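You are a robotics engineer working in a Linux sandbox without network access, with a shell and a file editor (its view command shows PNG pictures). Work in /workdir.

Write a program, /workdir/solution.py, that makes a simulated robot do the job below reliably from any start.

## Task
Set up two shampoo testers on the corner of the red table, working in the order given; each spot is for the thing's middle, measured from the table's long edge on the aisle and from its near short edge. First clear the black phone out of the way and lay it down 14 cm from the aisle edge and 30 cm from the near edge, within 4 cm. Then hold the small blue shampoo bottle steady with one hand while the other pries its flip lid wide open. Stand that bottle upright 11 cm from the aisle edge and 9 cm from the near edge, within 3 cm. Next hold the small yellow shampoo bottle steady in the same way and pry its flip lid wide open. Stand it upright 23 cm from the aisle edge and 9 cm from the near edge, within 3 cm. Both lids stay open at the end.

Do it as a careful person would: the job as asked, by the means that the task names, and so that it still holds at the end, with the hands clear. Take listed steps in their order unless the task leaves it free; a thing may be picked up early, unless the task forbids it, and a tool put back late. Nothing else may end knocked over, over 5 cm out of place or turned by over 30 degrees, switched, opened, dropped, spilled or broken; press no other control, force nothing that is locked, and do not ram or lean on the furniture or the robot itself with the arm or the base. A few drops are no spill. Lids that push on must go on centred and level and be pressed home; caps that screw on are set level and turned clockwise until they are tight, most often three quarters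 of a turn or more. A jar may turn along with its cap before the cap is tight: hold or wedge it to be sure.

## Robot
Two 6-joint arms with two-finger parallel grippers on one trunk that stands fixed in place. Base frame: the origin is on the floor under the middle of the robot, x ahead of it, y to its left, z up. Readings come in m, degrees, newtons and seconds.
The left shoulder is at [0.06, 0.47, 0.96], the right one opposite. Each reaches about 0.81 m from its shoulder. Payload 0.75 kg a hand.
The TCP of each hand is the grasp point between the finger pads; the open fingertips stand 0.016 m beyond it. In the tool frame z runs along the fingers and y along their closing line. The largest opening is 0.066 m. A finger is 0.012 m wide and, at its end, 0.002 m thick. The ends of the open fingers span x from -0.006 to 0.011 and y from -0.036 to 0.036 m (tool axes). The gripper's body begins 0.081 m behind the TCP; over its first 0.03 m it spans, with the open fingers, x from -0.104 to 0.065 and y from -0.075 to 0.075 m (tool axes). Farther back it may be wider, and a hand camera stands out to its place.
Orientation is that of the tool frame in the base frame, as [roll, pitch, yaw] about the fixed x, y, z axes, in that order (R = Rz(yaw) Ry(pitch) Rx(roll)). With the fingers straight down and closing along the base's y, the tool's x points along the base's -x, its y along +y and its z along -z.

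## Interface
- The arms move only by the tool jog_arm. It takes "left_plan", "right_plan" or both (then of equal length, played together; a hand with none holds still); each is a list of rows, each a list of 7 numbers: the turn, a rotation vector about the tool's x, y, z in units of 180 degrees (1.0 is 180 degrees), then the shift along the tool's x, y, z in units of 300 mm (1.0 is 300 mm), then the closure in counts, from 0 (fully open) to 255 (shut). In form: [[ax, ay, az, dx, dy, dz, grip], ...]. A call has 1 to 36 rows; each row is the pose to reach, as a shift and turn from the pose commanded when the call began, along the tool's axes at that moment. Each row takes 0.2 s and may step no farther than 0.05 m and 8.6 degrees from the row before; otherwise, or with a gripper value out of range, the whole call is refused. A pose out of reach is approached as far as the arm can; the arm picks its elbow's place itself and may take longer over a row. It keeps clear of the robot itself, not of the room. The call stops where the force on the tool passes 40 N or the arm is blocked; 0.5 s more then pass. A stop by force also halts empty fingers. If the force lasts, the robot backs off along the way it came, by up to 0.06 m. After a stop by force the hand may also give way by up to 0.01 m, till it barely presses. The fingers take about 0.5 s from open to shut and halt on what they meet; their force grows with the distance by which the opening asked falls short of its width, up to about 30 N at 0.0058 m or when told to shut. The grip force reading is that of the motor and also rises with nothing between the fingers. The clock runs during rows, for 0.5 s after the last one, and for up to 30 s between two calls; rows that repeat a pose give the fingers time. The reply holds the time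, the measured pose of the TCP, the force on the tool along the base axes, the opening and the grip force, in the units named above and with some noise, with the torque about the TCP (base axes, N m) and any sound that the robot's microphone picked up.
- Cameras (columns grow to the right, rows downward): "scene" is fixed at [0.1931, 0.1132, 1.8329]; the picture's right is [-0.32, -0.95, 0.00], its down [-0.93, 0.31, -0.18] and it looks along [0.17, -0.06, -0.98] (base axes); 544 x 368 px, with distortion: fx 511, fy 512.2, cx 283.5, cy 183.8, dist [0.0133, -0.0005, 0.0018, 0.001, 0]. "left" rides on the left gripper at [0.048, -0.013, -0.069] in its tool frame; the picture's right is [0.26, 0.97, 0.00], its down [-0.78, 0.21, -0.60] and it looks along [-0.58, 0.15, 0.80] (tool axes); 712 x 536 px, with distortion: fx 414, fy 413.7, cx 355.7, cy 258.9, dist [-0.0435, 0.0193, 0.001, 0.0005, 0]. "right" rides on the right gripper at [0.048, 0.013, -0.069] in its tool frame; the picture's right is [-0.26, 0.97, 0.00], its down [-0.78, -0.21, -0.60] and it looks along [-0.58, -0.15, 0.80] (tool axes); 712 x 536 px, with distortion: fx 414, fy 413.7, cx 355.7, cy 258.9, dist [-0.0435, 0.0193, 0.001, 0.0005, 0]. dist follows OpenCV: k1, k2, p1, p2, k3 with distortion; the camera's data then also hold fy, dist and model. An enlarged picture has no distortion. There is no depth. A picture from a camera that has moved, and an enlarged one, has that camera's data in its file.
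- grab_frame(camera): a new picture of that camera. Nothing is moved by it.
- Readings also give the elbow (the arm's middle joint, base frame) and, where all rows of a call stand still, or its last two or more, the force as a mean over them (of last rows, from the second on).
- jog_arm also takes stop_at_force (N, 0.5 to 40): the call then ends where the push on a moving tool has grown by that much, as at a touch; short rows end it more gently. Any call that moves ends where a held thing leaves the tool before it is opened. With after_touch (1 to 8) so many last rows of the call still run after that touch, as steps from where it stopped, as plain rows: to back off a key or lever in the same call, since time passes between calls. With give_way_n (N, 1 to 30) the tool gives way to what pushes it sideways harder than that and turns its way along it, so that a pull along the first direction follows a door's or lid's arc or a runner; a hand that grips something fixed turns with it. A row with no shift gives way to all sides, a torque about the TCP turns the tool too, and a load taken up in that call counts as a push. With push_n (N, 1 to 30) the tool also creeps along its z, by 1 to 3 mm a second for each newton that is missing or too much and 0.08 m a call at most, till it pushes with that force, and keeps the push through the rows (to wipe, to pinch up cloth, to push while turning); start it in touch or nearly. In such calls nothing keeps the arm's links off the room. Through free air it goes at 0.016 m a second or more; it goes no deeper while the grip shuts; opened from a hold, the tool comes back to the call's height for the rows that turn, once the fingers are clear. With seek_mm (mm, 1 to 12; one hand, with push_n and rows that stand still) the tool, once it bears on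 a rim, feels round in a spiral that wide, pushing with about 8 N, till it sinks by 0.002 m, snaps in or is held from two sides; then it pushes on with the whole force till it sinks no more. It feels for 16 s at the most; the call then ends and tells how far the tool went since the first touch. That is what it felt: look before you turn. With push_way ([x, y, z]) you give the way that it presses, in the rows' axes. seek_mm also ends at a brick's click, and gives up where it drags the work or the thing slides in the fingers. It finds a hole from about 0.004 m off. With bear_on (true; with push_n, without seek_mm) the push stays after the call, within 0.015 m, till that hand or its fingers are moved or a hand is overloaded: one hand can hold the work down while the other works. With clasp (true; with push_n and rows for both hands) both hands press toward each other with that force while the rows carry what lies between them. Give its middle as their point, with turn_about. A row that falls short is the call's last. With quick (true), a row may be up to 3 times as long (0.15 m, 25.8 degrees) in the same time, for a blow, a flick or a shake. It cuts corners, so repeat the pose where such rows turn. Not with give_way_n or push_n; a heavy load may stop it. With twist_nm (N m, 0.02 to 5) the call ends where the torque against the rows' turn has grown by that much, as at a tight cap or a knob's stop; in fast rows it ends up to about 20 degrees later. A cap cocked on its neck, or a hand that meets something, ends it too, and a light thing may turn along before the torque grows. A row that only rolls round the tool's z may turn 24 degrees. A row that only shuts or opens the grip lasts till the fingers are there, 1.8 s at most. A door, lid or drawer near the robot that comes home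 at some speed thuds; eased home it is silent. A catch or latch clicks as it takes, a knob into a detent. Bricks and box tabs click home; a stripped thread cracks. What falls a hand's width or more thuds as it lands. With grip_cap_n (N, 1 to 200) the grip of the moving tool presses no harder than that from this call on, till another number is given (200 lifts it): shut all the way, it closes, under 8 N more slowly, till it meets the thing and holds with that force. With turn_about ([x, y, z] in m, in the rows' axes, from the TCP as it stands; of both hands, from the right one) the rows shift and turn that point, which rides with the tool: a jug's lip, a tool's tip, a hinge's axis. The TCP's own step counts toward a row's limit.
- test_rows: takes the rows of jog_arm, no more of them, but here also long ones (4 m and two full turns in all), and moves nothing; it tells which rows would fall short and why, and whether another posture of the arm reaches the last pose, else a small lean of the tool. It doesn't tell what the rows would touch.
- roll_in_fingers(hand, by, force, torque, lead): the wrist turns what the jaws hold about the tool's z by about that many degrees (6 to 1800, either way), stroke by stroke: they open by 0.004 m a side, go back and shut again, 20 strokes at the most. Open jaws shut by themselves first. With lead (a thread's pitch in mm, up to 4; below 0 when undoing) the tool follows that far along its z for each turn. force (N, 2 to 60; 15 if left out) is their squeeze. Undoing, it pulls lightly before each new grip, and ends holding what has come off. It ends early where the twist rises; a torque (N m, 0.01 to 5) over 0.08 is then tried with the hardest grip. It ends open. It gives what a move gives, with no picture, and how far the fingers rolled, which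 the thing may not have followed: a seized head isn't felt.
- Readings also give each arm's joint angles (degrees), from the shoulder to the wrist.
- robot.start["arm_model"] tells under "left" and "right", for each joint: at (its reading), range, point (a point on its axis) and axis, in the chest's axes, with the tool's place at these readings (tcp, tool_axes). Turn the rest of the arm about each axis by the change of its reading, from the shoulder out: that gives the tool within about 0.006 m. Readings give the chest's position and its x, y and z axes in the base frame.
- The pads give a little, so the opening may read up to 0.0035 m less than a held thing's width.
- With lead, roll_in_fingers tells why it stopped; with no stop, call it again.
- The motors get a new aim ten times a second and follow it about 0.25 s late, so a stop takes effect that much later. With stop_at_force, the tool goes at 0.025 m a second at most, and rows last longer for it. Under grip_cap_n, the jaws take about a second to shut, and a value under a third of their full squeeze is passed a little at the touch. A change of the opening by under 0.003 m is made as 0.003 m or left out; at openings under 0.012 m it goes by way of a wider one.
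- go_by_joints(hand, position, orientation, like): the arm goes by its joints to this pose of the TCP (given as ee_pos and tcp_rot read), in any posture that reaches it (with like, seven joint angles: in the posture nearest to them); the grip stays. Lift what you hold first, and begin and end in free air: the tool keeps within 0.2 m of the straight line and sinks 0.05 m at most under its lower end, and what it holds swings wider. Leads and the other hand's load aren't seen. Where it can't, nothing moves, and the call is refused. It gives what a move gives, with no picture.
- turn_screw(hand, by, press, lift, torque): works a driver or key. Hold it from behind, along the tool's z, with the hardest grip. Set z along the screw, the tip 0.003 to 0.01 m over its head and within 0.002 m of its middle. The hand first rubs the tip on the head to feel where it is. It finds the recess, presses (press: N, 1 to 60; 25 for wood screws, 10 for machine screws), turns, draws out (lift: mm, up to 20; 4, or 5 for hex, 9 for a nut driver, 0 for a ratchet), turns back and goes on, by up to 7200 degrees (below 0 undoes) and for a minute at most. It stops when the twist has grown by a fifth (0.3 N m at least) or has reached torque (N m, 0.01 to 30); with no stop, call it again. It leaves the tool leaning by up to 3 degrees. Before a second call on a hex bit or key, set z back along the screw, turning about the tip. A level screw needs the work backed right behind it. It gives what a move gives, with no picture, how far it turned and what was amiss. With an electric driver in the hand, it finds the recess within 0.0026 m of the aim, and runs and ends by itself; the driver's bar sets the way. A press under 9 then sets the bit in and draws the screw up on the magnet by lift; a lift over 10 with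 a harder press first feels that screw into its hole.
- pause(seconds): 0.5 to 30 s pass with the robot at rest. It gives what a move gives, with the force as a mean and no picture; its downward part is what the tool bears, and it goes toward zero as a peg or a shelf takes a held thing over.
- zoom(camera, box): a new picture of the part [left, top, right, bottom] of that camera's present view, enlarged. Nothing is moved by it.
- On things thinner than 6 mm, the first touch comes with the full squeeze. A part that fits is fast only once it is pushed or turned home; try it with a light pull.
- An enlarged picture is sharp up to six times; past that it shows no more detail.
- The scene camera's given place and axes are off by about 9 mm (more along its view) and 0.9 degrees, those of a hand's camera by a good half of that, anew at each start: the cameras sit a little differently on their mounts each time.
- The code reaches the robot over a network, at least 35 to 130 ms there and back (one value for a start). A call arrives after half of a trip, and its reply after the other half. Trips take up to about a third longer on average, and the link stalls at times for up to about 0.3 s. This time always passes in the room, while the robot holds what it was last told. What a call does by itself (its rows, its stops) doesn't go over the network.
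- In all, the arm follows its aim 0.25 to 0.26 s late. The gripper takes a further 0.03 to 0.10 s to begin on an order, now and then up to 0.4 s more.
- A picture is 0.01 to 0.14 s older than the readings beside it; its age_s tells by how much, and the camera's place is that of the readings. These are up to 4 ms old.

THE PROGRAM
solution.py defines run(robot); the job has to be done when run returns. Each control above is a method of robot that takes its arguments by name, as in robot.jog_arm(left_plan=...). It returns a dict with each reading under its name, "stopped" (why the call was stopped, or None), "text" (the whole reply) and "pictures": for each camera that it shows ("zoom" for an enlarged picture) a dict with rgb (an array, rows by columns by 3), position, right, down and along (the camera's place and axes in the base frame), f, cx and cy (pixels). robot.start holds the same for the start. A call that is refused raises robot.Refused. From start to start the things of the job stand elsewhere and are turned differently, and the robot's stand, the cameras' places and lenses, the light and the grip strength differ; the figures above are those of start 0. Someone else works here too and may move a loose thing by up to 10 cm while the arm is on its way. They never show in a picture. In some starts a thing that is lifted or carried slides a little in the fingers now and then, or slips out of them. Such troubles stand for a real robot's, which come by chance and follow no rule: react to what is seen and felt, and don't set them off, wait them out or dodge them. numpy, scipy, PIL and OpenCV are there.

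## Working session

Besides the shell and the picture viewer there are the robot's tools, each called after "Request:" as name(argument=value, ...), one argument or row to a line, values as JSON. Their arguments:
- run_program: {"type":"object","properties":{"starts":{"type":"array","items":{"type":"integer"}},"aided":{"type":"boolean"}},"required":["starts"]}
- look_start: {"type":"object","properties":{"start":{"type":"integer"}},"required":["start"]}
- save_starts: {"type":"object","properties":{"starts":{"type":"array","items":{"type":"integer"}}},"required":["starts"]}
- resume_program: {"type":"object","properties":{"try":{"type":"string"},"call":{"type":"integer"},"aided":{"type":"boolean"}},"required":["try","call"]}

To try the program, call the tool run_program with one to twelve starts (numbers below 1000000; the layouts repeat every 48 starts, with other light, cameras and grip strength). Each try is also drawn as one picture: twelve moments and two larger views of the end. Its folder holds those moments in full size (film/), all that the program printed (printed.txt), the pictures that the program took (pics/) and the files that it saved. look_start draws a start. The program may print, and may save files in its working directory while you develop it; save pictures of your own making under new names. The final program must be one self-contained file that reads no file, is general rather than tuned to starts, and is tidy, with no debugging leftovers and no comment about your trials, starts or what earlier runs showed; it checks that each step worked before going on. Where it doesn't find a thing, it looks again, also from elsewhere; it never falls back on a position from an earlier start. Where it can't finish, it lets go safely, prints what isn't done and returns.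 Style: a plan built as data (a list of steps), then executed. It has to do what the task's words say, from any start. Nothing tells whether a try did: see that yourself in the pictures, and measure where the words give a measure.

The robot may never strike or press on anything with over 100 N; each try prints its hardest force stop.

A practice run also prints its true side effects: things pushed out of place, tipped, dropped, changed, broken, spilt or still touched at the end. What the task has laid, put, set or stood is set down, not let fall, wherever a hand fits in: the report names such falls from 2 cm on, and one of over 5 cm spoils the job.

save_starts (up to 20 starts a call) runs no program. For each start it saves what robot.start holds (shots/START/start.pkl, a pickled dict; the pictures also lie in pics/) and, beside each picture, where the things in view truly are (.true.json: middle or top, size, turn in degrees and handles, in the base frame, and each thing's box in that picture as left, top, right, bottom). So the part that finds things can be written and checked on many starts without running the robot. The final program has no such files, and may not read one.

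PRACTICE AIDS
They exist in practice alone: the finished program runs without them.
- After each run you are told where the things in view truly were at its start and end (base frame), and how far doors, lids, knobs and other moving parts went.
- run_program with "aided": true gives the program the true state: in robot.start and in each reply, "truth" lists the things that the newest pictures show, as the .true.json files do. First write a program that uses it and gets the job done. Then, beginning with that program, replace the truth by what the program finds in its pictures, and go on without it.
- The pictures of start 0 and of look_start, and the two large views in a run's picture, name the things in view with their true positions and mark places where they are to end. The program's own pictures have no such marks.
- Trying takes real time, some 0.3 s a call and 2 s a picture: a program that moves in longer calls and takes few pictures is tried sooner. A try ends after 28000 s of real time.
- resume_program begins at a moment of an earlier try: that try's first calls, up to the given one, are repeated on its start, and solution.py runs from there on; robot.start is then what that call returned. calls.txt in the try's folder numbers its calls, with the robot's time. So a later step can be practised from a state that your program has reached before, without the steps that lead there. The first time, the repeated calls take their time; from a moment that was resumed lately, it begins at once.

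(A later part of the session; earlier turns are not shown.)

```bash
cd /workdir; cat src/e_plan.py
```

```text
# ---------------------------------------------------------------- planning

LEAST_GAP = 0.005       # nothing that moves comes closer to anything than this
EASY_GAP = 0.025        # a gap this wide costs nothing
ROUTE_COST = 0.4        # the least that a route adds to the cost of a move
TRAVEL_HEIGHT = 0.24    # over the table, for the lowest point of a hand
OFF_GOAL = 0.055        # a bottle is opened, or put by, at least this far from its spot
GRIP_DEPTH = 0.048      # of the pads under a bottle's lid
ASIDE = {"blue": (0.08, 0.20), "yellow": (0.22, 0.30)}      # spots where a bottle is least in the way

# `hold` is the tool's pose in the thing's frame, `back` the way from there to where it waits.
Grip = namedtuple("Grip", "arm hold opening back cost")
Move = namedtuple("Move", "grip flipped entry route cost")
Pry = namedtuple("Pry", "roll flipped entry cost")


def box_surface(box, spacing=0.016):
    points = grid(*(np.linspace(low, high, int((high - low) / spacing) + 2) for low, high in box))
    return points[(points[:, :, None] == np.array(box)).any((1, 2))]


HAND_SURFACE = np.concatenate([box_surface(box) for box in HAND_BOXES])


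def hand_points(opening):
    along = np.linspace(0, 1, 9)[:, None, None]
    fingers = [(corners[:4] + along * (corners[4:] - corners[:4])).reshape(-1, 3) for corners in finger_corners(opening)]
    return np.concatenate([HAND_SURFACE, *fingers, *(finger[-4:] - 0.02 * UP for finger in fingers)])


def thing_boxes(name, lid_angle):
    """A thing as (pose, box, corner radius) in its own frame."""
    if name == "phone":
        return [(np.eye(4), (*np.outer(PHONE[:2] / 2, (-1, 1)), (0, PHONE[2])), PHONE_CORNER)]
    neck = neck_height(name)
    return [(np.eye(4), ((-0.035, 0.035), (-0.02, 0.02), (0, neck - 0.018)), 0.015),
            (np.eye(4), ((-0.025, 0.025), (-0.018, 0.018), (0, neck)), 0.014),
            (lid_pose(name, lid_angle), ((-0.022, 0.022), (-0.019, 0.015), (0, LID_THICKNESS)), 0.01)]


class Obstacles:
    """Boxes with rounded upright edges, given as (pose, box, corner radius)."""

    def __init__(self, boxes):
        self.boxes = [(inverse(pose @ shift(*np.mean(box, 1))), np.ptp(box, axis=1) / 2, radius)
                      for pose, box, radius in boxes]

    def gaps(self, points, poses):
        """For each pose, the least distance from the points carried by it to any box."""
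        poses, least = np.array(poses), np.inf
        for to_box, half, radius in self.boxes:
            inner = to_box @ poses
            x, y, z = (abs(inner[:, :3, :3] @ points.T + inner[:, :3, 3:]) - half[:, None]).transpose(1, 0, 2)
            level = np.hypot(np.maximum(x + radius, 0), np.maximum(y + radius, 0)) - radius
            least = np.minimum(least, np.hypot(np.maximum(level, 0), np.maximum(z, 0)).min(1))
        return least


def crowding(gap, least=LEAST_GAP):
    """The cost of passing something at this distance."""
    return np.inf if gap < least else 3 * (max(0, EASY_GAP - gap) / EASY_GAP) ** 2


def remoteness(place, ideal):
    """The cost of standing at one place instead of another."""
    return 10 * np.linalg.norm(np.subtract(place, ideal)[:2]) + abs(wrap(place[2] - ideal[2])) / 200


def bottle_grip(arm, name, azimuth, pitch, roll, opening):
    """Round the body when coming along the bottle's wide axis, else round the collar."""
    collar = azimuth % 180 != 0
    height = BOTTLES[name].collar / 1000 if collar else neck_height(name) - GRIP_DEPTH
    hold = shift(z=height) @ pointing(azimuth, pitch, roll)
    cost = 0.3 * (opening < FULL_OPENING) + 0.2 * (roll != 0) + 0.8 * collar
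    return Grip(arm, hold, opening, -0.09 * hold[:3, 2], cost)


def pry_poses(name, roll):
    """Poses of the shut prying hand in the bottle's frame: where it looks, then three strokes.

    The fingertips come under the tab, lift it on its arc about the hinge, back off,
    and push the lid's underside on over the hinge.
    """
    def tip(y, z, pitch):
        return shift(0, y, neck_height(name) + z) @ pointing(90, pitch, roll) @ shift(*-FINGERTIP)

    def arc(angle, radius, pitch):
        return tip(HINGE - radius * np.cos(np.radians(angle)), radius * np.sin(np.radians(angle)), pitch)

    look = tip(-0.060, 0.0, 5) @ shift(x=0.035)
    ready = tip(-0.024, -0.004, 5)
    lift = [tip(-0.012, -0.004, 5)] + [arc(angle, 0.026, 5 + angle / 6) for angle in range(5, 70, 10)]
    push = [tip(-0.016, 0.024, 16), tip(-0.016, 0.014, 25), tip(0.020, 0.014, 25), tip(0.039, 0.012, 25)]
    leave = [tip(0.030, 0.024, 25), tip(-0.020, 0.035, 20), look]
    return look, ready, lift, push, leave


class Planner:
    """Searches for moves that the arms can make, in the world as it is now known."""

    def __init__(self, world, name=None, ignored=()):
        self.world, self.name = world, name
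        self.arms = world.arms
        table = world.pose("table")
        self.boxes = [(table, box, 0) for box in FURNISHING] + [(np.eye(4), ROBOT_BOARD, 0)]
        for other in THINGS:
            if other in world.known and other not in (name, *ignored):
                self.boxes += self.boxes_at(other, world.pose(other))
        self.obstacles = Obstacles(self.boxes)
        self.route_store = {}

    def boxes_at(self, name, pose):
        return [(pose @ inner, box, radius) for inner, box, radius in thing_boxes(name, self.world[name][LID])]

    def hand_cost(self, arm, path, opening, flipped, obstacles=None):
        """The cost of the closest that the hand or the forearm comes to anything on the path."""
        obstacles, joints = obstacles or self.obstacles, arm.joint_path(path, flipped)
        if joints is None:
            return np.inf
        forearm = np.concatenate([np.linspace(*arm.elbow_and_wrist(angles), 12) for angles in joints])
        return crowding(min(obstacles.gaps(hand_points(opening), path).min(),
                            obstacles.gaps(forearm, [np.eye(4)])[0] - FOREARM_RADIUS))

    def overhead(self, arm, pose, opening):
        """Poses at travel height over a pose, each drawn farther toward the shoulder, as (draw, pose)."""
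        lowest = apply(pose, hand_points(opening))[:, 2].min()
        rise = max(0, self.world.pose("table")[2, 3] + TRAVEL_HEIGHT - lowest)
        home = (arm.shoulder - pose[:3, 3]) * [1, 1, 0]
        return [(draw, shift(*rise * UP + draw * home / np.linalg.norm(home)) @ pose) for draw in (0.0, 0.05, 0.10)]

    def way_in(self, arm, poses, opening, flipped, obstacles=None):
        """The cheapest way down from travel height and on through the poses, as (cost, poses)."""
        best = np.inf, None
        for draw, top in self.overhead(arm, poses[0], opening) if arm.manages(poses, flipped) else ():
            cost = draw + self.hand_cost(arm, [top] + line([top, *poses], 0.02), opening, flipped, obstacles)
            if cost < best[0]:
                best = cost, [top, *poses]
            if cost == draw:
                break
        return best

    def way_up(self, arm):
        """The pose at travel height that the hand, from where it is, reaches with most room."""
        pose, opening = arm.pose(), arm.read("grip_width")

        def cost(draw, top):
            gaps = self.obstacles.gaps(hand_points(opening), line([pose, top], 0.02))
            return draw + np.mean([crowding(gap, 0) for gap in gaps]) + 10 * (not arm.manages([top], arm.flipped()))

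        return min(self.overhead(arm, pose, opening), key=lambda option: cost(*option))[1]

    def entry(self, grip, place, flipped):
        frame = self.world.frame(place)
        poses = [frame @ shift(*grip.back) @ grip.hold, frame @ grip.hold]
        return self.way_in(grip.arm, poses, grip.opening, flipped)

    def along(self, route, stride=0.02, swivel=15):
        """The thing's poses along a list of places."""
        poses = [self.world.frame(route[0])]
        for a, b in itertools.pairwise(np.array(route)):
            count = int(max(1, np.ceil(np.linalg.norm(b[:2] - a[:2]) / stride), np.ceil(abs(b[2] - a[2]) / swivel)))
            poses += [self.world.frame(a + (b - a) * t) for t in np.arange(1, count + 1) / count]
        return poses

    def surface(self):
        """Points on the thing, in its own frame."""
        shapes = [points for _, points in PARTS[self.name]]
        if self.name not in BOTTLES:
            return np.r_[shapes[0], box_surface(((-0.037, 0.037), (-0.065, 0.065), (0.004, 0.005)))]
        lid = apply(lid_pose(self.name, self.world[self.name][LID]), shapes[-2][::2])
        return np.concatenate([shape[:24:2] for shape in shapes[:-2]] + [lid])

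    def routes(self, start, target):
        """The few best ways for the thing alone, straight or by one corner, as (cost, places)."""
        key = (*start, *target)
        if key not in self.route_store:
            points = self.surface()
            first, last = self.obstacles.gaps(points, [self.world.frame(start), self.world.frame(target)])
            least, found = min(LEAST_GAP, first - 0.001), []
            swivel = wrap(target[2] - start[2])
            corners = [self.world.point(spot) for spot in grid(np.arange(0.08, 0.32, 0.05), np.arange(0.08, 0.32, 0.05))]
            for yaw in (swivel, swivel - 360 * np.sign(swivel))[:1 + (abs(swivel) > 90)] if last >= LEAST_GAP else ():
                end = (*target[:2], start[2] + yaw)
                options = [[start, end]] + [[start, (*corner, start[2] + share * yaw), end]
                                            for corner in corners for share in (0, 1)]
                lengths = [np.linalg.norm(np.diff(np.array(route)[:, :2], axis=0), axis=1).sum() for route in options]
                kept = []
                for n in np.argsort(lengths, kind="stable"):
                    gaps = self.obstacles.gaps(points, self.along(options[n]))
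                    if gaps.min() >= least:
                        tight = np.mean([crowding(gap, least) for gap in np.sort(gaps)[:4]])
                        kept.append((3 * lengths[n] + abs(yaw) / 360 + 0.1 * len(options[n]) + tight, options[n]))
                    if len(kept) == 12:
                        break
                found += sorted(kept, key=lambda route: route[0])[:4]
            self.route_store[key] = sorted(found, key=lambda route: route[0])
        return self.route_store[key]

    def best_move(self, grips, targets, flipped=None):
        """The cheapest way to take the thing to one of the (cost, place) targets, or None.

        With `flipped` given, the hand already holds the thing in that posture of the wrist.
        """
        start, targets = tuple(self.world.place(self.name)), sorted(targets)
        best = Move(None, None, None, None, np.inf)
        postures = (False, True) if flipped is None else (flipped,)
        for grip, posture in itertools.product(sorted(grips, key=lambda grip: grip.cost), postures):
            if not targets or grip.cost + targets[0][0] + ROUTE_COST >= best.cost:
                break
            cost_in, entry = self.entry(grip, start, posture) if flipped is None else (0, None)
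            for worth, target in targets:
                cost = grip.cost + cost_in + worth
                if cost + ROUTE_COST >= best.cost:
                    break
                routes = [route for route in self.routes(start, target) if cost + route[0] < best.cost]
                cost += self.entry(grip, target, posture)[0] if routes else 0
                for length, route in routes:
                    if cost + length < best.cost:
                        path = [pose @ grip.hold for pose in self.along(route)]
                        total = cost + length + self.hand_cost(grip.arm, path, min(grip.opening, 0.05), posture)
                        if total < best.cost:
                            best = Move(grip, posture, entry, route, total)
        return best if best.grip else None

    def presses(self):
        """Ways to rest the fingertips on the phone's face; the pads only touch if they come steeply."""
        yaw, tips = self.world[self.name][YAW], shift(-0.0088, 0, -FINGERTIP[2])
        points = grid((0, -0.014, 0.014), (0, -0.025, 0.025, -0.048, 0.048), (PHONE[2],))
        return [Grip(arm, shift(*point) @ pointing(azimuth * arm.senses[0] - yaw, pitch) @ tips, 0.024, 0.04 * UP,
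                     (78 - pitch) / 60 + 15 * np.hypot(*point[:2]) + 0.3 * (arm.side == "left"))
                for arm in self.arms.values() for point in points
                for azimuth, pitch in grid(range(-40, 81, 20), (52, 58, 66, 78))]

    def grasps(self):
        """Ways to take a bottle; an open lid leaves room only along the wide axis, from the side."""
        if self.world[self.name][LID]:
            ways = grid((0, 180), (15, 25), (0,), (FULL_OPENING, 0.054))
        else:
            ways = np.r_[grid((0, 180), (15, 25, 40, 55, 70, 82, 90), (0,), (FULL_OPENING, 0.054)),
                         grid((0, 180), (70, 82, 90), (180,), (FULL_OPENING, 0.054)),
                         grid((90, 270), (15, 25, 40), (0,), (FULL_OPENING,))]
        return [bottle_grip(arm, self.name, *way) for arm in self.arms.values() for way in ways]

    def holds(self):
        """The left hand's grips from the side that leave the tab facing the right hand."""
        return [bottle_grip(self.arms["left"], self.name, 0, pitch, 0, opening)
                for pitch in (15, 20) for opening in (FULL_OPENING, 0.054)]

    def best_pry(self, pose, holder):
        """The cheapest way for the right hand to pry at a bottle that the left holds so, or None."""
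        obstacles = Obstacles(self.boxes + [(holder, box, 0) for box in HAND_BOXES])
        options = []
        for roll, flipped in itertools.product((-90, 90), (False, True)):
            look, ready, lift, push, leave = pry_poses(self.name, roll)
            strokes = [pose @ stroke for stroke in (look, ready, lift[-1], *push[1:], *leave)]
            cost, entry = self.way_in(self.arms["right"], strokes, 0.02, flipped, obstacles)
            options.append(Pry(roll, flipped, entry and entry[:2], cost))
        best = min(options, key=lambda pry: pry.cost)
        return best if best.entry else None

    def goal_places(self, spot, yaws):
        """Targets at the spot and, at a cost, a little beside it."""
        offsets = [(0, np.zeros(2))] + [(0.8, 0.013 * heading(angle)[:2]) for angle in range(0, 360, 60)]
        return [(cost, (*self.world.point(spot) + offset, yaw)) for cost, offset in offsets for yaw in yaws]

    def work_places(self, goal):
        """Places off the goal where both hands have room to open the bottle, as (cost, place)."""
        hold, places = self.holds()[0], []
        for *spot, yaw in grid(np.arange(0.06, 0.23, 0.04), np.arange(0.15, 0.34, 0.035), (-75, -60, -45, -30)):
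            place = (*self.world.point(spot), yaw)
            frame = self.world.frame(place)
            distance = np.linalg.norm(np.subtract(spot, goal))
            cost = min(self.entry(hold, place, flipped)[0] for flipped in (False, True)) if distance > OFF_GOAL else np.inf
            pry = self.best_pry(frame, frame @ hold.hold) if cost < np.inf else None
            if pry:
                places.append((cost + 1.5 * pry.cost + 2 * distance, place))
        return sorted(places)[:16]

    def spare_move(self, cost_of):
        """The cheapest move of the bottle to a new place off its goal, each place priced by a function."""
        goal, here = next(step.spot for step in PLAN if step.thing == self.name), self.world.place(self.name)
        places = [(*self.world.point(spot), yaw) for *spot, yaw
                  in grid(np.arange(0.06, 0.32, 0.05), np.arange(0.08, 0.34, 0.05), range(-180, 180, 45))
                  if np.linalg.norm(np.subtract(spot, goal)) > OFF_GOAL]
        priced = sorted((cost_of(place), place) for place in places if np.linalg.norm(place[:2] - here[:2]) > 0.03)
        return self.best_move(self.grasps(), priced[:80])

    def move_toward(self, ideal):
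        if np.linalg.norm(self.world.place(self.name)[:2] - ideal[:2]) < 0.06:
            return None
        return self.spare_move(lambda place: remoteness(place, ideal))

    def move_aside(self, swept):
        ideal = (*self.world.point(ASIDE[self.name]), -75)
        return self.spare_move(lambda place: crowding(self.gap(place, swept) - LEAST_GAP) + remoteness(place, ideal) / 2)

    def swept(self, move):
        """Points that the hand and the thing pass in a move."""
        frames, hand = self.along(move.route), hand_points(move.grip.opening)[::3]
        tools = line(move.entry, 0.03) + [frame @ move.grip.hold for frame in frames]
        return np.concatenate([apply(tool, hand) for tool in tools] + [apply(frame, self.surface()) for frame in frames])

    def gap(self, place, points):
        """How far the points stay from the thing if it stands at the place."""
        return Obstacles(self.boxes_at(self.name, self.world.frame(place))).gaps(points, [np.eye(4)])[0]

    def slide_to(self, spot):
        """The phone's move to the spot, or a good part of the way; it keeps its turn as it slides."""
        here, goal = self.world.place(self.name), self.world.point(spot)
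        nearer = [(2.5 + 10 * distance, (*goal + distance * heading(angle)[:2], here[YAW]))
                  for distance, angle in grid((0.04, 0.08, 0.12), range(120, 201, 40))
                  if distance < np.linalg.norm(here[:2] - goal) - 0.03]
        return self.best_move(self.presses(), self.goal_places(spot, [here[YAW]]) + nearer)

    def carry_to(self, spot):
        return self.best_move(self.grasps(), self.goal_places(spot, range(-180, 180, 20)))

    def fetch_for(self, spot):
        return self.best_move(self.grasps(), self.work_places(spot))
```

```bash
cd /workdir; cat src/f_job.py; cat dev/debug.py
```

```text
# ---------------------------------------------------------------- the job

WIDE_OPEN = 130         # of the lid's 150 degrees
LIFT = 0.014            # the soft arm raises a bottle by about two thirds of this
PRESS = 0.010           # aimed below the phone's face, for about 7 N
PARKING = {"left": shift(0.28, 0.56, 1.06) @ pointing(0, 88), "right": shift(0.30, -0.44, 1.06) @ pointing(0, 88)}
# Azimuth, pitch and roll from which the right hand's camera looks at the table; mirrored for the left.
OUTLOOKS = ((50, 80, 0), (90, 55, 0), (25, 55, -70), (70, 70, 60), (30, 65, 0), (60, 45, 0))


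class Job:
    def __init__(self, robot):
        link = Link(robot)
        self.arms = {side: Arm(link, side) for side in ("left", "right")}
        self.world = World(link, self.arms)
        self.ways_out = {}          # for each lowered hand: its first way back, in the tool's axes
        self.held = None            # the bottle in a hand, as (name, grip)
        self.fetched = set()        # bottles that were brought nearer with another grip
        self.calibrated = False

    # -- getting about

    def travel(self, arm, pose, flipped=False):
        """From one pose at travel height to another, over the top if the direct way is tight."""
        start, end = arm.joints(), arm.joints_for(pose, flipped)
        if abs(end - start).max() < 3:
            return
        between = [arm.true_pose(start + (end - start) * t) for t in np.linspace(0, 1, 16)]
        if Planner(self.world).obstacles.gaps(hand_points(FULL_OPENING), between).min() < EASY_GAP:
            raised = arm.joints_for(PARKING[arm.side], False)[1:3]
            arm.swing(np.r_[start[0], raised, start[3:]])
            arm.swing(np.r_[end[0], raised, end[3:]])
        arm.swing(end)

    def descend(self, arm, entry, flipped, way_out):
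        self.travel(arm, entry[0], flipped)
        self.check_table()
        self.ways_out[arm.side] = np.zeros(3)
        arm.settle(entry[1], stride=0.035)
        return entry[1][:3, :3].T @ way_out

    def withdraw(self, arm):
        """Backs a lowered, empty hand away and raises it to travel height."""
        if arm.side not in self.ways_out:
            return
        back = self.ways_out[arm.side]
        if back.any():
            arm.move(arm.pose() @ shift(*back), stride=0.018)
            self.ways_out[arm.side] = np.zeros(3)
        del self.ways_out[arm.side]
        arm.move(Planner(self.world).way_up(arm), stride=0.035)

    def park(self, arm):
        self.withdraw(arm)
        self.travel(arm, PARKING[arm.side])
        arm.fingers(FULL_OPENING)

    def clear_hands(self):
        """Sets down what is held, lets go and parks both hands."""
        for arm in sorted(self.arms.values(), key=lambda arm: bool(self.held) and arm is self.held[1].arm):
            if self.held and arm is self.held[1].arm:
                self.let_go()
            self.park(arm)

    # -- looking

    def outlooks(self, arm):
        """Takes the hand to one pose after another from which its camera sees the table."""
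        target = apply(self.world.pose("table"), [0.16, 0.18, 0.04]) if self.world.known else np.array([0.42, 0, 0.79])
        sense, sight = arm.senses[0], arm.mount[:3, :3] @ [0, -0.18, 1]
        for azimuth, pitch, roll in OUTLOOKS:
            attitude = pointing(sense * azimuth, pitch, sense * roll)
            poses = [shift(*target - apply(attitude, arm.mount[:3, 3] + distance * sight)) @ attitude
                     for distance in np.arange(0.3, 0.5, 0.02)]
            usable = [(pose, flipped) for pose in poses for flipped in (False, True) if arm.manages([pose], flipped)
                      and apply(pose, hand_points(FULL_OPENING))[:, 2].min() > TABLE_HEIGHT + TRAVEL_HEIGHT]
            if usable:
                self.travel(arm, *usable[0])
                yield self.world.picture(arm.side)

    def views_from_afar(self):
        world = self.world
        yield world.overview() if world.known else world.picture("scene")
        for arm in self.arms.values():
            for view in self.outlooks(arm):
                if world.known:
                    world.learn(view, guesses=10)
                yield view
            self.park(arm)

    def is_there(self, name):
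        """Whether a close look, with the hands out of the way, shows the thing where it is thought to be."""
        world = self.world
        self.clear_hands()
        view = world.overview() if name == "table" else world.close_up(name)
        if name in BOTTLES:
            world.read_lid(view, name)
        return (world.learn(view)[name] or 0) >= SEEN

    def find(self, name):
        """Searches with the scene camera, then from the hands, until a sighting is borne out."""
        world = self.world
        world.forget(name)
        for view in self.views_from_afar():
            for sighting in world.sightings(view, name):
                world.adopt(name, sighting)
                if self.is_there(name) or sighting.share >= SURE:
                    return
                world.forget(name)
        raise Trouble(f"cannot find the {CALLED[name]}")

    def survey(self):
        """With the hands parked, brings every thing's place up to date."""
        world = self.world
        self.clear_hands()
        if "table" not in world.known:
            self.find("table")
        view = world.overview()
        found = world.learn(view)
        for name in THINGS:
            if name not in found or world.has_moved(view, name, found[name]) or not self.is_there(name):
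                self.find(name)
        if not self.calibrated:
            for arm in self.arms.values():
                self.calibrate(arm)
            world.learn(world.overview())
            self.calibrated = True
        for name in THINGS:
            world.expect(name, RESTING)

    def calibrate(self, arm):
        good = 0
        for view in self.outlooks(arm):
            found = self.world.learn(view, guesses=10)
            good += sum((share or 0) >= SEEN for share in found.values()) >= 3
            if good == 3:
                break
        self.park(arm)
        if good < 2:
            raise Trouble(f"the {arm.side} hand's camera does not make out the table")

    def check_table(self):
        """Raises Trouble if the scene camera shows that something has been moved."""
        view = self.world.overview()
        found = self.world.learn(view)
        for name in THINGS:
            if self.world.has_moved(view, name, found[name]):
                raise Trouble(f"the {CALLED[name]} has been moved")
        return found

    def confirm(self, name, arm):
        """Looks closely at a thing that the hand is about to touch; raises Trouble unless it is there."""
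        world, before = self.world, self.world.place(name)
        from_above = max(self.check_table()[name] or 0, world.learn(world.close_up(name))[name] or 0)
        view = world.picture(arm.side)
        from_hand = world.learn(view)[name] or 0
        moved = from_above < SURE and world.has_moved(view, name, max(from_above, from_hand))
        if moved or max(from_above, from_hand) < SEEN or shifted(world.place(name), before):
            raise Trouble(f"the {CALLED[name]} is not as it was")

    # -- handling

    def reach_for(self, name, move):
        """Brings the hand to its grip on the thing, looking again on the way."""
        grip, arm, world = move.grip, move.grip.arm, self.world
        way_out = self.descend(arm, move.entry, move.flipped, world.frame(move.route[0])[:3, :3] @ grip.back)
        self.confirm(name, arm)
        frame = world.frame(world.place(name))
        arm.fingers(grip.opening)
        self.ways_out[arm.side] = way_out
        arm.move(frame @ shift(*0.6 * grip.back) @ grip.hold, frame @ shift(*0.15 * grip.back) @ grip.hold, stride=0.015, free=True)
        arm.settle(frame @ shift(*(0.15 if name == "phone" else 0) * grip.back) @ grip.hold, stride=0.008)
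        self.check_table()

    def lead(self, name, grip, route, height):
        """Takes the thing along the route, the hand aimed higher by `height`."""
        world = self.world
        here = world.place(name)
        start = (*here[:2], route[0][2] + wrap(here[2] - route[0][2]))
        path = [shift(z=height) @ pose @ grip.hold for pose in Planner(world, name).along([start, *route[1:]], 0.011, 5)]
        world.expect(name, HANDLED)
        grip.arm.move(path[0], stride=0.006)
        try:
            grip.arm.follow(path)
        finally:
            world.expect(name, HANDLED, place_of(grip.arm.pose() @ inverse(grip.hold)))

    def has_hold(self):
        return 0.027 < self.held[1].arm.read("grip_width") < 0.054

    def check_hold(self):
        if not self.has_hold():
            raise Trouble(f"the {CALLED[self.held[0]]} is not between the fingers")

    def carry(self, name, move):
        """Takes the bottle, unless it is held, and stands it at the route's end; keeps hold."""
        grip, arm, world = move.grip, move.grip.arm, self.world
        if not self.held:
            self.reach_for(name, move)
            self.held = name, grip
            arm.fingers(0)
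        self.check_hold()
        self.lead(name, grip, move.route, LIFT)
        self.check_hold()
        arm.move(shift(z=-0.002) @ world.frame(move.route[-1]) @ grip.hold, stride=0.004)
        world.expect(name, HELD, wrap(move.route[-1]))

    def let_go(self):
        """Lowers the held bottle onto the table, opens the fingers and withdraws."""
        (name, grip), world = self.held, self.world
        arm = grip.arm
        above = (arm.pose() @ inverse(grip.hold))[2, 3] - world.pose("table")[2, 3]
        if above > 0.002 and self.has_hold():
            arm.move(shift(z=-above - 0.002) @ arm.pose(), stride=0.004)
        arm.fingers(min(arm.read("grip_width") + 0.01, grip.opening))
        arm.fingers(grip.opening)
        self.held = None
        world.expect(name, HANDLED, world.place(name))
        self.withdraw(arm)

    def relocate(self, name, move):
        self.carry(name, move)
        self.survey()

    def make_room(self, name, spot, plan):
        """Puts a shut bottle out of the way of the move that plan(planner, spot) finds without it."""
        world = self.world
        others = [other for other in BOTTLES if other != name and world[other][LID] < WIDE_OPEN]
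        planner = Planner(world, name, ignored=others)
        wanted = plan(planner, spot)
        if wanted:
            swept = planner.swept(wanted)
            for other in sorted(others, key=lambda other: Planner(world, other).gap(world.place(other), swept)):
                aside = Planner(world, other).move_aside(swept)
                if aside:
                    return self.relocate(other, aside)
        raise Trouble(f"there is no clear way for the {CALLED[name]}")

    # -- the steps; each gets somewhat nearer to its end, and is called until that is reached

    def slide(self, name, spot):
        """The phone is wider than the fingers open, so they press on its face and slide it."""
        move = Planner(self.world, name).slide_to(spot)
        if not move:
            return self.make_room(name, spot, Planner.slide_to)
        self.reach_for(name, move)
        self.lead(name, move.grip, move.route, -PRESS)
        self.survey()

    def open(self, name, spot):
        """Brings the bottle into the left hand where there is room, and pries with the right."""
        planner = Planner(self.world, name)
        places = planner.work_places(spot)
        direct = planner.best_move(planner.holds(), places)
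        content = direct and (direct.cost < 2 or name in self.fetched)
        fetch = None if content else planner.best_move(planner.grasps(), places)
        if direct and (not fetch or direct.cost < fetch.cost + 1):
            self.carry(name, direct)
            return self.pry(name)
        self.fetched.add(name)
        if places and not fetch:
            fetch = planner.move_toward(places[0][1])
        return self.relocate(name, fetch) if fetch else self.make_room(name, spot, Planner.fetch_for)

    def pry(self, name):
        world, arm, holder = self.world, self.arms["right"], self.held[1].arm
        pry = Planner(world, name).best_pry(world.pose(name), holder.pose())
        if not pry:
            raise Trouble(f"the right hand has no room at the {CALLED[name]}")
        look, ready, lift, push, leave = pry_poses(name, pry.roll)
        planned = world.place(name)
        way_out = self.descend(arm, pry.entry, pry.flipped, 0.03 * (UP - world.pose(name)[:3, 1]))
        for deeper in (0, 0.0015, 0.003):
            self.confirm(name, arm)
            if shifted(world.place(name), planned):
                raise Trouble(f"the {CALLED[name]} has shifted in the fingers")
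            bottle = world.pose(name)
            arm.fingers(0)
            self.ways_out[arm.side] = way_out
            if world[name][LID] < 50:
                arm.settle(bottle @ ready, stride=0.012)
                arm.move(*(bottle @ shift(y=deeper) @ pose for pose in lift), stride=0.0025)
            arm.move(*(bottle @ shift(y=deeper, z=-deeper) @ pose for pose in push), stride=0.004)
            arm.move(*(bottle @ pose for pose in leave), stride=0.015)
            self.ways_out[arm.side] = np.zeros(3)
            arm.fingers(FULL_OPENING)
            self.check_hold()
            world.expect(name, HELD)
            world.read_lid(world.close_up(name), name)
            if world[name][LID] >= WIDE_OPEN:
                return self.park(arm)
        raise Trouble(f"the lid of the {CALLED[name]} does not come open")

    def stand(self, name, spot):
        planner = Planner(self.world, name)
        if self.held:
            grip = self.held[1]
            move = planner.best_move([grip], planner.goal_places(spot, range(-100, -10, 10)), flipped=grip.arm.flipped())
            return self.relocate(name, move) if move else self.survey()
        move = planner.carry_to(spot)
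        return self.relocate(name, move) if move else self.make_room(name, spot, Planner.carry_to)

    def done(self, step):
        world = self.world
        if step.thing not in world.known:
            return False
        if step.action == "open":
            return world[step.thing][LID] >= WIDE_OPEN
        in_hand = self.held and self.held[0] == step.thing
        return not in_hand and np.linalg.norm(world.place(step.thing)[:2] - world.point(step.spot)) < 0.75 * step.tolerance


def run(robot):
    job, tries = Job(robot), Counter()
    undone, in_doubt = PLAN, True
    while undone and tries[undone[0]] < MOST_TRIES:
        step = undone[0]
        tries[step] += 1
        try:
            if in_doubt:
                job.survey()
            else:
                getattr(job, step.action)(step.thing, step.spot)
            undone, in_doubt = [later for later in PLAN if not job.done(later)], False
        except Trouble as trouble:
            print(f"While trying to {step.words}: {trouble}.")
            in_doubt = True
    try:
        job.clear_hands()
    except Trouble as trouble:
        print(f"While clearing the hands: {trouble}.")
    print("Not done: " + "; ".join(step.words for step in undone) + "." if undone else "All steps are done.")


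# ================================================================ development logging
import pickle, sys, traceback
np.set_printoptions(precision=1, suppress=True, linewidth=200)
LOG = []
STATE = {"n": 0, "truth": {}}
def log(*a):
    LOG.append(f"[{STATE['n']}] " + " ".join(str(x) for x in a))
    open("log.txt", "w").write("\n".join(LOG) + "\n")
def _truth(T):
    for t in T or []:
        n = t["name"]
        if n == "shampoo bottle": STATE["truth"]["blue" if t["size"][2] > .175 else "yellow"] = t
        elif n == "black phone": STATE["truth"]["phone"] = t
        elif n.startswith("red table"): STATE["truth"]["table"] = t
        elif n.endswith("lid"): STATE["truth"][n.split()[0] + " lid"] = t
_call = Link.call
def call(self, control, **k):
    STATE["n"] += 1
    o = _call(self, control, **k)
    _truth(o.get("truth"))
    if o.get("stopped") or "out of reach" in o["text"] or "sound" in o["text"].lower():
        log("  REPLY", control, [x for x in o["text"].split("\n") if not x.startswith(("left", "right_", "right joints", "chest", "clock"))])
    if control in ("grab_frame", "zoom"): STATE["pic"] = o["pictures"]["zoom" if control == "zoom" else k["camera"]]
    if control == "jog_arm" and VERBOSE:
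        s = "left" if "left_plan" in k else "right"; r = self.readings
        log("    jog", s, len(k[s + "_plan"]), r[s + "_ee_pos"], r[s + "_contact_force"], r[s + "_grip_width"])
    return o
Link.call = call
VERBOSE = False
_View = View.__init__
def vinit(self, camera, picture):
    _View(self, camera, picture); self.raw = picture; self.n = STATE["n"]
View.__init__ = vinit
def errs(w):
    T, out = STATE["truth"], ""
    c = np.array(T["table"]["top"][:2]) - [.29, .17] if "table" in T else None
    for n in THINGS:
        if n not in w.known: continue
        p = (inverse(w.pose("table")) @ w.pose(n) @ shift(z=0 if n == "phone" else neck_height(n) / 2))[:2, 3]
        out += f" {n[0]}({p[0]*1000:.0f},{p[1]*1000:.0f},{wrap(w[n][2]):.0f}" + (f",L{w[n][LID]:.0f}" if w[n][LID] else "") + ")"
        if c is not None and n in T:
            e = (p - (np.array(T[n]["centre"][:2]) - c)) * 1000; a = w[n][2] - w["table"][2] - T[n]["yaw"]
            out += f"e[{e[0]:.0f},{e[1]:.0f},{wrap(2 * a) / 2 if n == 'phone' else wrap(a):.0f}" + (f",t{T[n]['tilt']}" if T[n]["tilt"] else "") + (f",l{T[n+' lid']['now']:.0f}" if T.get(n + " lid", {}).get("now", 0) > 1 else "") + "]"
    return out
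_learn = World.learn
def learn(self, view, *a, **k):
    before = dict(values=self.values.copy(), covariance=self.covariance.copy(), known=list(self.known), votes=dict(self.front_votes))
    pickle.dump(dict(pic=view.raw, camera=view.camera, before=before, truth=dict(STATE["truth"]), closure={s: a.closure for s, a in self.arms.items()},
                     readings={k: v for k, v in self.link.readings.items() if k not in ("pictures", "truth", "text")}), open(f"v{view.n:03d}_{view.camera}.pkl", "wb"))
    found = _learn(self, view, *a, **k)
    im = (255 * (view.raw["rgb"][:, :, ::-1] / 255.) ** .7).astype(np.uint8).copy()
    o = view.outline(self.parts(view, self.values, self.known, self.robot_parts(view)))
    for u in o.pixels: cv2.circle(im, tuple(np.round(u * 8).astype(int)), 7, (0, 255, 0), -1, cv2.LINE_AA, 3)
    cv2.imwrite(f"v{view.n:03d}_{view.camera}.jpg", im)
    log("  look", view.camera, " ".join(f"{n[0]}{v:.2f}" if v is not None else f"{n[0]}-" for n, v in found.items()), errs(self), "tab", "%.2f %.2f" % tuple(self.front_votes[n] for n in BOTTLES))
    return found
World.learn = learn
_lid = World.read_lid
def read_lid(self, v, name):
    _lid(self, v, name)
    true = STATE["truth"].get(name + " lid", {}).get("now", 0)
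    if abs(self[name][LID] - true) > 10: cv2.imwrite(f"lid{v.n:03d}_{v.camera}.jpg", v.raw["rgb"][:, :, ::-1])
    if self[name][LID] or true > 1: log("  lid", name, self[name][LID], true)
World.read_lid = read_lid
def _wrap(cls, name, say):
    f = getattr(cls, name)
    def g(self, *a, **k):
        if name not in ("confirm", "check_table"): log(name, say(self, *a), "t", self.world.link.readings["clock"])
        try: return f(self, *a, **k)
        except Trouble as t:
            log("TROUBLE in", name, t); raise
    setattr(cls, name, g)
def desc(self, name, m):
    W = self.world; z = (W.frame(m.route[0]) @ m.grip.hold)[:3, 2]; c = W["table"][:2]
    return f"{name} {m.grip.arm.side}{'F' if m.flipped else ''} az{np.degrees(np.arctan2(z[1], z[0])):.0f} p{np.degrees(np.arcsin(-z[2])):.0f} o{m.grip.opening*1000:.0f} " + ">".join(f"({(p[0]-c[0])*100:.0f},{(p[1]-c[1])*100:.0f},{p[2]:.0f})" for p in m.route) + f" c{m.cost:.1f}"
for _n in ("slide", "open", "stand", "pry", "make_room", "find"): _wrap(Job, _n, lambda s, *a: a[0])
for _n in ("carry", "reach_for"): _wrap(Job, _n, desc)
for _n in ("confirm",): _wrap(Job, _n, lambda s, *a: a[0])
_wrap(Job, "check_table", lambda s: "")
_wrap(Job, "survey", lambda s: "")
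_wrap(Job, "check_hold", lambda s: (s.held[1].arm.read("grip_width"), s.held[1].arm.read("grasp_force")))
_follow = Arm.follow
LAG = []
def follow(self, path, free=False):
    a = self.joints(); trim = self.trim.copy()
    _follow(self, path, free)
    LAG.append(dict(side=self.side, free=free, start=a, path=np.array([self.joints_for(p, self.flipped()) for p in path]), end=self.joints(), trim=trim, n=STATE["n"], closure=self.closure))
    pickle.dump(LAG, open("lag.pkl", "wb"))
Arm.follow = follow
_run = run
def run(robot):
    _truth(robot.start.get("truth")); pickle.dump(dict(robot.start), open("start.pkl", "wb"))
    try: _run(robot)
    except Exception: log(traceback.format_exc()); raise
```

```bash
cd /workdir; ls runs/018_start6 | head -20; cat runs/018_start6/printed.txt; grep -v "    jog" runs/018_start6/log.txt | cut -c1-220 | tail -80
```

```text
calls.txt
film
film.png
lag.pkl
lid149_scene.jpg
log.txt
pics
printed.txt
solution.py
start.pkl
v004_scene.jpg
v004_scene.pkl
v005_scene.jpg
v005_scene.pkl
v007_scene.jpg
v007_scene.pkl
v009_scene.jpg
v009_scene.pkl
v011_scene.jpg
v011_scene.pkl
While trying to stand the yellow bottle at its spot: go_by_joints was refused: it found no way there; nothing moved.
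All steps are done.
[50]   look scene t- b- y0.82 p0.86  p(279,152,166)e[1,-1,0] b(49,229,-90)e[-1,-0,-0] y(234,289,-138)e[0,-0,0] tab 0.50 0.50
[50] open blue t 68.8
[50] carry blue left az-90 p15 o66 (5,23,-90)>(6,18,-75) c0.5 t 68.8
[50] reach_for blue left az-90 p15 o66 (5,23,-90)>(6,18,-75) c0.5 t 68.8
[52]   look scene t0.85 b0.72 y0.74 p0.85  p(278,153,166)e[0,-0,0] b(49,229,-90)e[-1,-0,-0] y(234,289,-138)e[-0,0,0] tab 0.50 0.50
[55]   look scene t0.84 b0.72 y0.73 p0.85  p(278,153,166)e[0,-0,0] b(49,229,-90)e[-1,-0,-0] y(234,289,-138)e[-0,0,0] tab 0.50 0.50
[56]   look scene t0.81 b0.65 y- p-  p(278,153,166)e[0,-0,0] b(49,229,-90)e[-1,-0,-0] y(234,289,-138)e[-0,0,0] tab 0.50 0.50
[57]   look left t0.86 b0.73 y- p-  p(278,153,166)e[0,-0,0] b(49,229,-90)e[-1,-0,-0] y(234,289,-138)e[-0,0,0] tab 0.50 0.50
[60]   look scene t0.83 b0.73 y0.72 p0.85  p(278,153,166)e[0,-0,0] b(49,229,-90)e[-1,-0,-0] y(234,289,-138)e[-0,0,0] tab 0.50 0.50
[61] check_hold (0.0358, 32.7) t 89.0
[63] check_hold (0.0358, 32.9) t 93.2
[64] pry blue t 95.0
[66]   look scene t0.85 b0.71 y0.72 p0.85  p(278,153,166)e[0,-0,0] b(60,185,-75)e[-2,-1,-0] y(234,289,-138)e[-0,0,0] tab 0.50 0.50
[69]   look scene t0.84 b0.69 y0.73 p0.85  p(278,153,166)e[0,-0,0] b(60,185,-75)e[-2,-1,-0] y(234,289,-138)e[-0,0,0] tab 0.50 0.50
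[70]   look scene t0.81 b0.63 y- p-  p(278,153,166)e[0,-0,0] b(61,185,-76)e[-1,-1,-1] y(234,289,-138)e[-0,0,0] tab 0.50 0.50
[71]   look right t- b0.69 y- p-  p(278,153,166)e[0,-0,0] b(62,185,-76)e[-0,-1,-1] y(234,289,-138)e[-0,0,0] tab 0.50 0.50
[78] check_hold (0.0358, 33.3) t 124.0
[79]   lid blue 150.0 150.0
[81] stand blue t 129.1
[81] carry blue left az-76 p15 o66 (6,18,-76)>(9,11,-80) c0.5 t 129.1
[81] check_hold (0.0358, 33.0) t 129.1
[83] check_hold (0.0358, 32.6) t 134.0
[84] survey  t 135.9
[90]   look scene t0.85 b0.77 y0.73 p0.85  p(278,153,166)e[0,-0,0] b(90,112,-80,L150)e[-1,0,0,l150] y(234,289,-138)e[-0,0,0] tab 0.50 0.50
[91]   look scene t0.84 b- y0.81 p0.85  p(278,152,166)e[0,-1,0] b(90,112,-80,L150)e[-1,0,0,l150] y(234,289,-138)e[0,-0,-0] tab 0.50 0.50
[92]   lid blue 150.0 150.0
[92]   look scene t0.77 b0.69 y- p-  p(278,152,166)e[0,-1,0] b(90,112,-80,L150)e[-1,-0,-0,l150] y(234,289,-138)e[0,-0,-0] tab 0.50 0.50
[93]   look scene t- b- y0.82 p0.84  p(278,152,166)e[0,-1,0] b(91,112,-80,L150)e[-0,-0,-0,l150] y(234,289,-138)e[0,-0,0] tab 0.50 0.50
[93] open yellow t 146.1
[93] carry yellow left az-138 p90 o66 (23,29,-138)>(6,29,-60) c1.1 t 146.1
[93] reach_for yellow left az-138 p90 o66 (23,29,-138)>(6,29,-60) c1.1 t 146.1
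[95]   look scene t0.85 b0.77 y0.63 p0.85  p(278,152,166)e[0,-1,0] b(90,112,-80,L150)e[-1,-0,-0,l150] y(234,289,-138)e[-0,-0,0] tab 0.50 0.50
[99]   look scene t0.85 b0.77 y- p0.85  p(278,153,166)e[0,-0,0] b(90,112,-80,L150)e[-1,-0,-0,l150] y(234,289,-138)e[0,-0,0] tab 0.50 0.50
[100]   look scene t- b- y0.85 p0.85  p(279,152,166)e[1,-1,0] b(90,112,-80,L150)e[-1,-0,-0,l150] y(234,289,-138)e[0,-0,0] tab 0.50 0.50
[101]   look left t0.85 b0.67 y0.72 p0.82  p(278,153,166)e[0,-0,0] b(90,112,-80,L150)e[-1,-0,0,l150] y(234,289,-138)e[-0,-0,-0] tab 0.50 0.50
[106]   look scene t0.83 b0.76 y- p0.85  p(278,153,166)e[0,-0,0] b(90,112,-80,L150)e[-1,-0,0,l150] y(234,289,-138)e[-0,-0,-0] tab 0.50 0.50
[107] check_hold (0.0356, 33.2) t 167.5
[109] check_hold (0.0356, 33.4) t 173.8
[110] survey  t 175.6
[116]   look scene t0.85 b0.77 y0.59 p0.85  p(278,153,166)e[0,-0,0] b(90,112,-80,L150)e[-1,-0,0,l150] y(61,292,-60)e[-0,1,0] tab 0.50 0.50
[117]   look scene t0.84 b- y- p0.86  p(278,152,166)e[0,-1,0] b(90,112,-80,L150)e[-1,-0,0,l150] y(61,292,-60)e[-0,1,0] tab 0.50 0.50
[118]   lid blue 150.0 150.0
[118]   look scene t0.80 b0.70 y0.72 p-  p(278,152,166)e[0,-1,0] b(90,112,-80,L150)e[-1,-0,-0,l150] y(61,291,-60)e[0,0,0] tab 0.50 0.50
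[119]   look scene t0.78 b0.80 y0.61 p-  p(278,152,166)e[0,-1,0] b(90,112,-80,L150)e[-1,-0,-0,l150] y(61,291,-60)e[-0,0,0] tab 0.50 0.50
[119] open yellow t 184.7
[119] carry yellow leftF az-60 p15 o66 (6,29,-60)>(6,29,-60) c0.3 t 184.7
[119] reach_for yellow leftF az-60 p15 o66 (6,29,-60)>(6,29,-60) c0.3 t 184.7
[121]   look scene t0.83 b0.77 y0.62 p0.85  p(278,152,166)e[0,-1,0] b(90,112,-80,L150)e[-1,-0,-0,l150] y(61,291,-60)e[-0,0,0] tab 0.50 0.50
[125]   look scene t0.84 b0.77 y0.58 p0.85  p(278,152,166)e[0,-1,0] b(90,112,-80,L150)e[-1,-0,-0,l150] y(61,291,-60)e[-0,0,0] tab 0.50 0.50
[126]   look scene t0.76 b0.81 y0.60 p-  p(278,152,166)e[0,-1,0] b(90,112,-80,L150)e[-1,-0,-0,l150] y(61,291,-60)e[-0,0,0] tab 0.50 0.50
[127]   look left t- b0.65 y0.49 p0.84  p(278,152,166)e[0,-1,0] b(90,112,-80,L150)e[-1,-0,-0,l150] y(61,291,-60)e[-0,0,0] tab 0.50 0.50
[131]   look scene t0.85 b0.77 y0.59 p0.85  p(278,152,166)e[0,-1,0] b(90,112,-80,L150)e[-1,-0,-0,l150] y(61,291,-60)e[-0,0,0] tab 0.50 0.50
[132] check_hold (0.0337, 32.9) t 210.6
[134] check_hold (0.0337, 33.1) t 214.0
[135] pry yellow t 216.0
[137]   look scene t0.83 b0.78 y0.65 p0.85  p(278,152,166)e[0,-1,0] b(90,112,-80,L150)e[-1,-0,-0,l150] y(60,291,-60)e[-1,-0,0] tab 0.50 0.50
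[139]   look scene t0.84 b0.78 y0.64 p0.85  p(278,152,166)e[0,-1,0] b(90,112,-80,L150)e[-1,-0,-0,l150] y(60,291,-60)e[-1,-0,0] tab 0.50 0.50
[140]   look scene t0.80 b0.81 y0.64 p-  p(278,152,166)e[0,-1,0] b(90,112,-80,L150)e[-1,-0,-0,l150] y(60,290,-59)e[-1,-1,1] tab 0.50 0.50
[141]   look right t- b- y0.75 p-  p(278,152,166)e[0,-1,0] b(90,112,-80,L150)e[-1,-0,-0,l150] y(61,290,-59)e[-0,-1,1] tab 0.50 0.50
[148] check_hold (0.0337, 33.0) t 243.4
[149]   lid yellow 90.0 150.0
[150]   look scene t0.85 b0.77 y0.63 p0.85  p(278,152,166)e[0,-1,0] b(90,112,-80,L150)e[-1,-0,-0,l150] y(62,292,-59,L90)e[-0,-0,1,t1,l150] tab 0.50 0.50
[151]   look scene t0.77 b0.80 y0.62 p-  p(278,152,166)e[0,-1,0] b(90,112,-80,L150)e[-1,-0,-0,l150] y(63,291,-58,L90)e[1,-1,2,t1,l150] tab 0.50 0.50
[152]   look right t- b- y0.50 p-  p(278,152,166)e[0,-1,0] b(90,112,-80,L150)e[-1,-0,-0,l150] y(63,291,-58,L90)e[1,-1,2,t1,l150] tab 0.50 0.50
[156] check_hold (0.0337, 33.0) t 259.0
[157]   lid yellow 150.0 149.4
[159] stand yellow t 264.2
[159] carry yellow leftF az-58 p15 o66 (6,29,-58)>(9,23,-60) c0.4 t 264.2
[159] check_hold (0.0337, 33.1) t 264.2
[161] check_hold (0.0337, 33.3) t 268.7
[162] survey  t 270.5
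[167] TROUBLE in survey go_by_joints was refused: it found no way there; nothing moved
[167] TROUBLE in stand go_by_joints was refused: it found no way there; nothing moved
[167] survey  t 278.3
[169]   look scene t0.84 b0.77 y0.75 p0.85  p(278,152,166)e[0,-1,0] b(90,112,-80,L150)e[-1,-0,-0,l150] y(88,231,-61,L150)e[-2,-0,-1,l150] tab 0.50 0.50
[170]   look scene t0.84 b- y- p0.85  p(278,152,166)e[0,-1,0] b(90,112,-80,L150)e[-1,-0,-0,l150] y(88,231,-61,L150)e[-2,-0,-1,l150] tab 0.50 0.50
[171]   lid blue 150.0 150.0
[171]   look scene t0.80 b0.70 y0.66 p-  p(278,152,166)e[0,-1,0] b(90,112,-80,L150)e[-1,-0,-0,l150] y(89,231,-60,L150)e[-1,-0,0,l150] tab 0.50 0.50
[172]   lid yellow 150.0 149.5
[172]   look scene t0.73 b0.74 y0.71 p-  p(278,152,166)e[0,-1,0] b(90,112,-80,L150)e[-1,-0,-0,l150] y(89,231,-60,L150)e[-1,-0,0,l150] tab 0.50 0.50
```

```bash
cd /workdir; cat runs/018_start21/printed.txt; grep -v "    jog" runs/018_start21/log.txt | cut -c1-220 | grep -v "look" | tail -70
```

```text
While trying to hold the yellow bottle and pry its lid open: the right hand has no room at the yellow bottle.
All steps are done.
[0] survey  t 0.0
[2] find table t 4.3
[5] find phone t 4.3
[7] find blue t 4.3
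[9] find yellow t 4.3
[26] slide phone t 30.2
[26] reach_for phone right az40 p58 o24 (10,14,133)>(30,14,133) c1.9 t 30.2
[39] survey  t 61.9
[47] open blue t 69.8
[47] carry blue left az-89 p20 o66 (12,27,-89)>(10,22,-75) c0.6 t 69.8
[47] reach_for blue left az-89 p20 o66 (12,27,-89)>(10,22,-75) c0.6 t 69.8
[57] check_hold (0.0363, 33.0) t 86.5
[59] check_hold (0.0363, 33.2) t 90.7
[60] pry blue t 92.5
[74] check_hold (0.0363, 33.4) t 122.4
[75]   lid blue 150.0 150.0
[77] stand blue t 127.4
[77] carry blue left az-75 p20 o66 (10,22,-75)>(9,11,-80) c0.5 t 127.4
[77] check_hold (0.0363, 32.8) t 127.4
[79] check_hold (0.0363, 33.3) t 132.9
[80] survey  t 134.6
[88]   lid blue 150.0 150.0
[89] open yellow t 144.7
[89] carry yellow leftF az7 p15 o66 (26,28,7)>(6,29,-60) c3.7 t 144.7
[89] reach_for yellow leftF az7 p15 o66 (26,28,7)>(6,29,-60) c3.7 t 144.7
[100] check_hold (0.034, 32.9) t 164.1
[102] check_hold (0.034, 32.3) t 171.1
[103] pry yellow t 173.1
[103] TROUBLE in pry the right hand has no room at the yellow bottle
[103] TROUBLE in open the right hand has no room at the yellow bottle
[103] survey  t 173.1
[111]   lid blue 150.0 150.0
[112] open yellow t 184.5
[112] carry yellow leftF az-60 p15 o66 (6,29,-60)>(6,29,-60) c2.9 t 184.5
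[112] reach_for yellow leftF az-60 p15 o66 (6,29,-60)>(6,29,-60) c2.9 t 184.5
[123] check_hold (0.034, 34.0) t 204.0
[125] check_hold (0.034, 33.6) t 207.6
[126] pry yellow t 209.6
[139] check_hold (0.0338, 33.0) t 238.1
[140]   lid yellow 150.0 150.0
[142] stand yellow t 244.1
[142] carry yellow leftF az-59 p15 o66 (6,29,-59)>(9,23,-60) c0.4 t 244.1
[142] check_hold (0.0338, 32.3) t 244.1
[144] check_hold (0.0338, 33.0) t 248.6
[145] survey  t 250.6
[153]   lid blue 150.0 150.0
[154]   lid yellow 150.0 150.0
```

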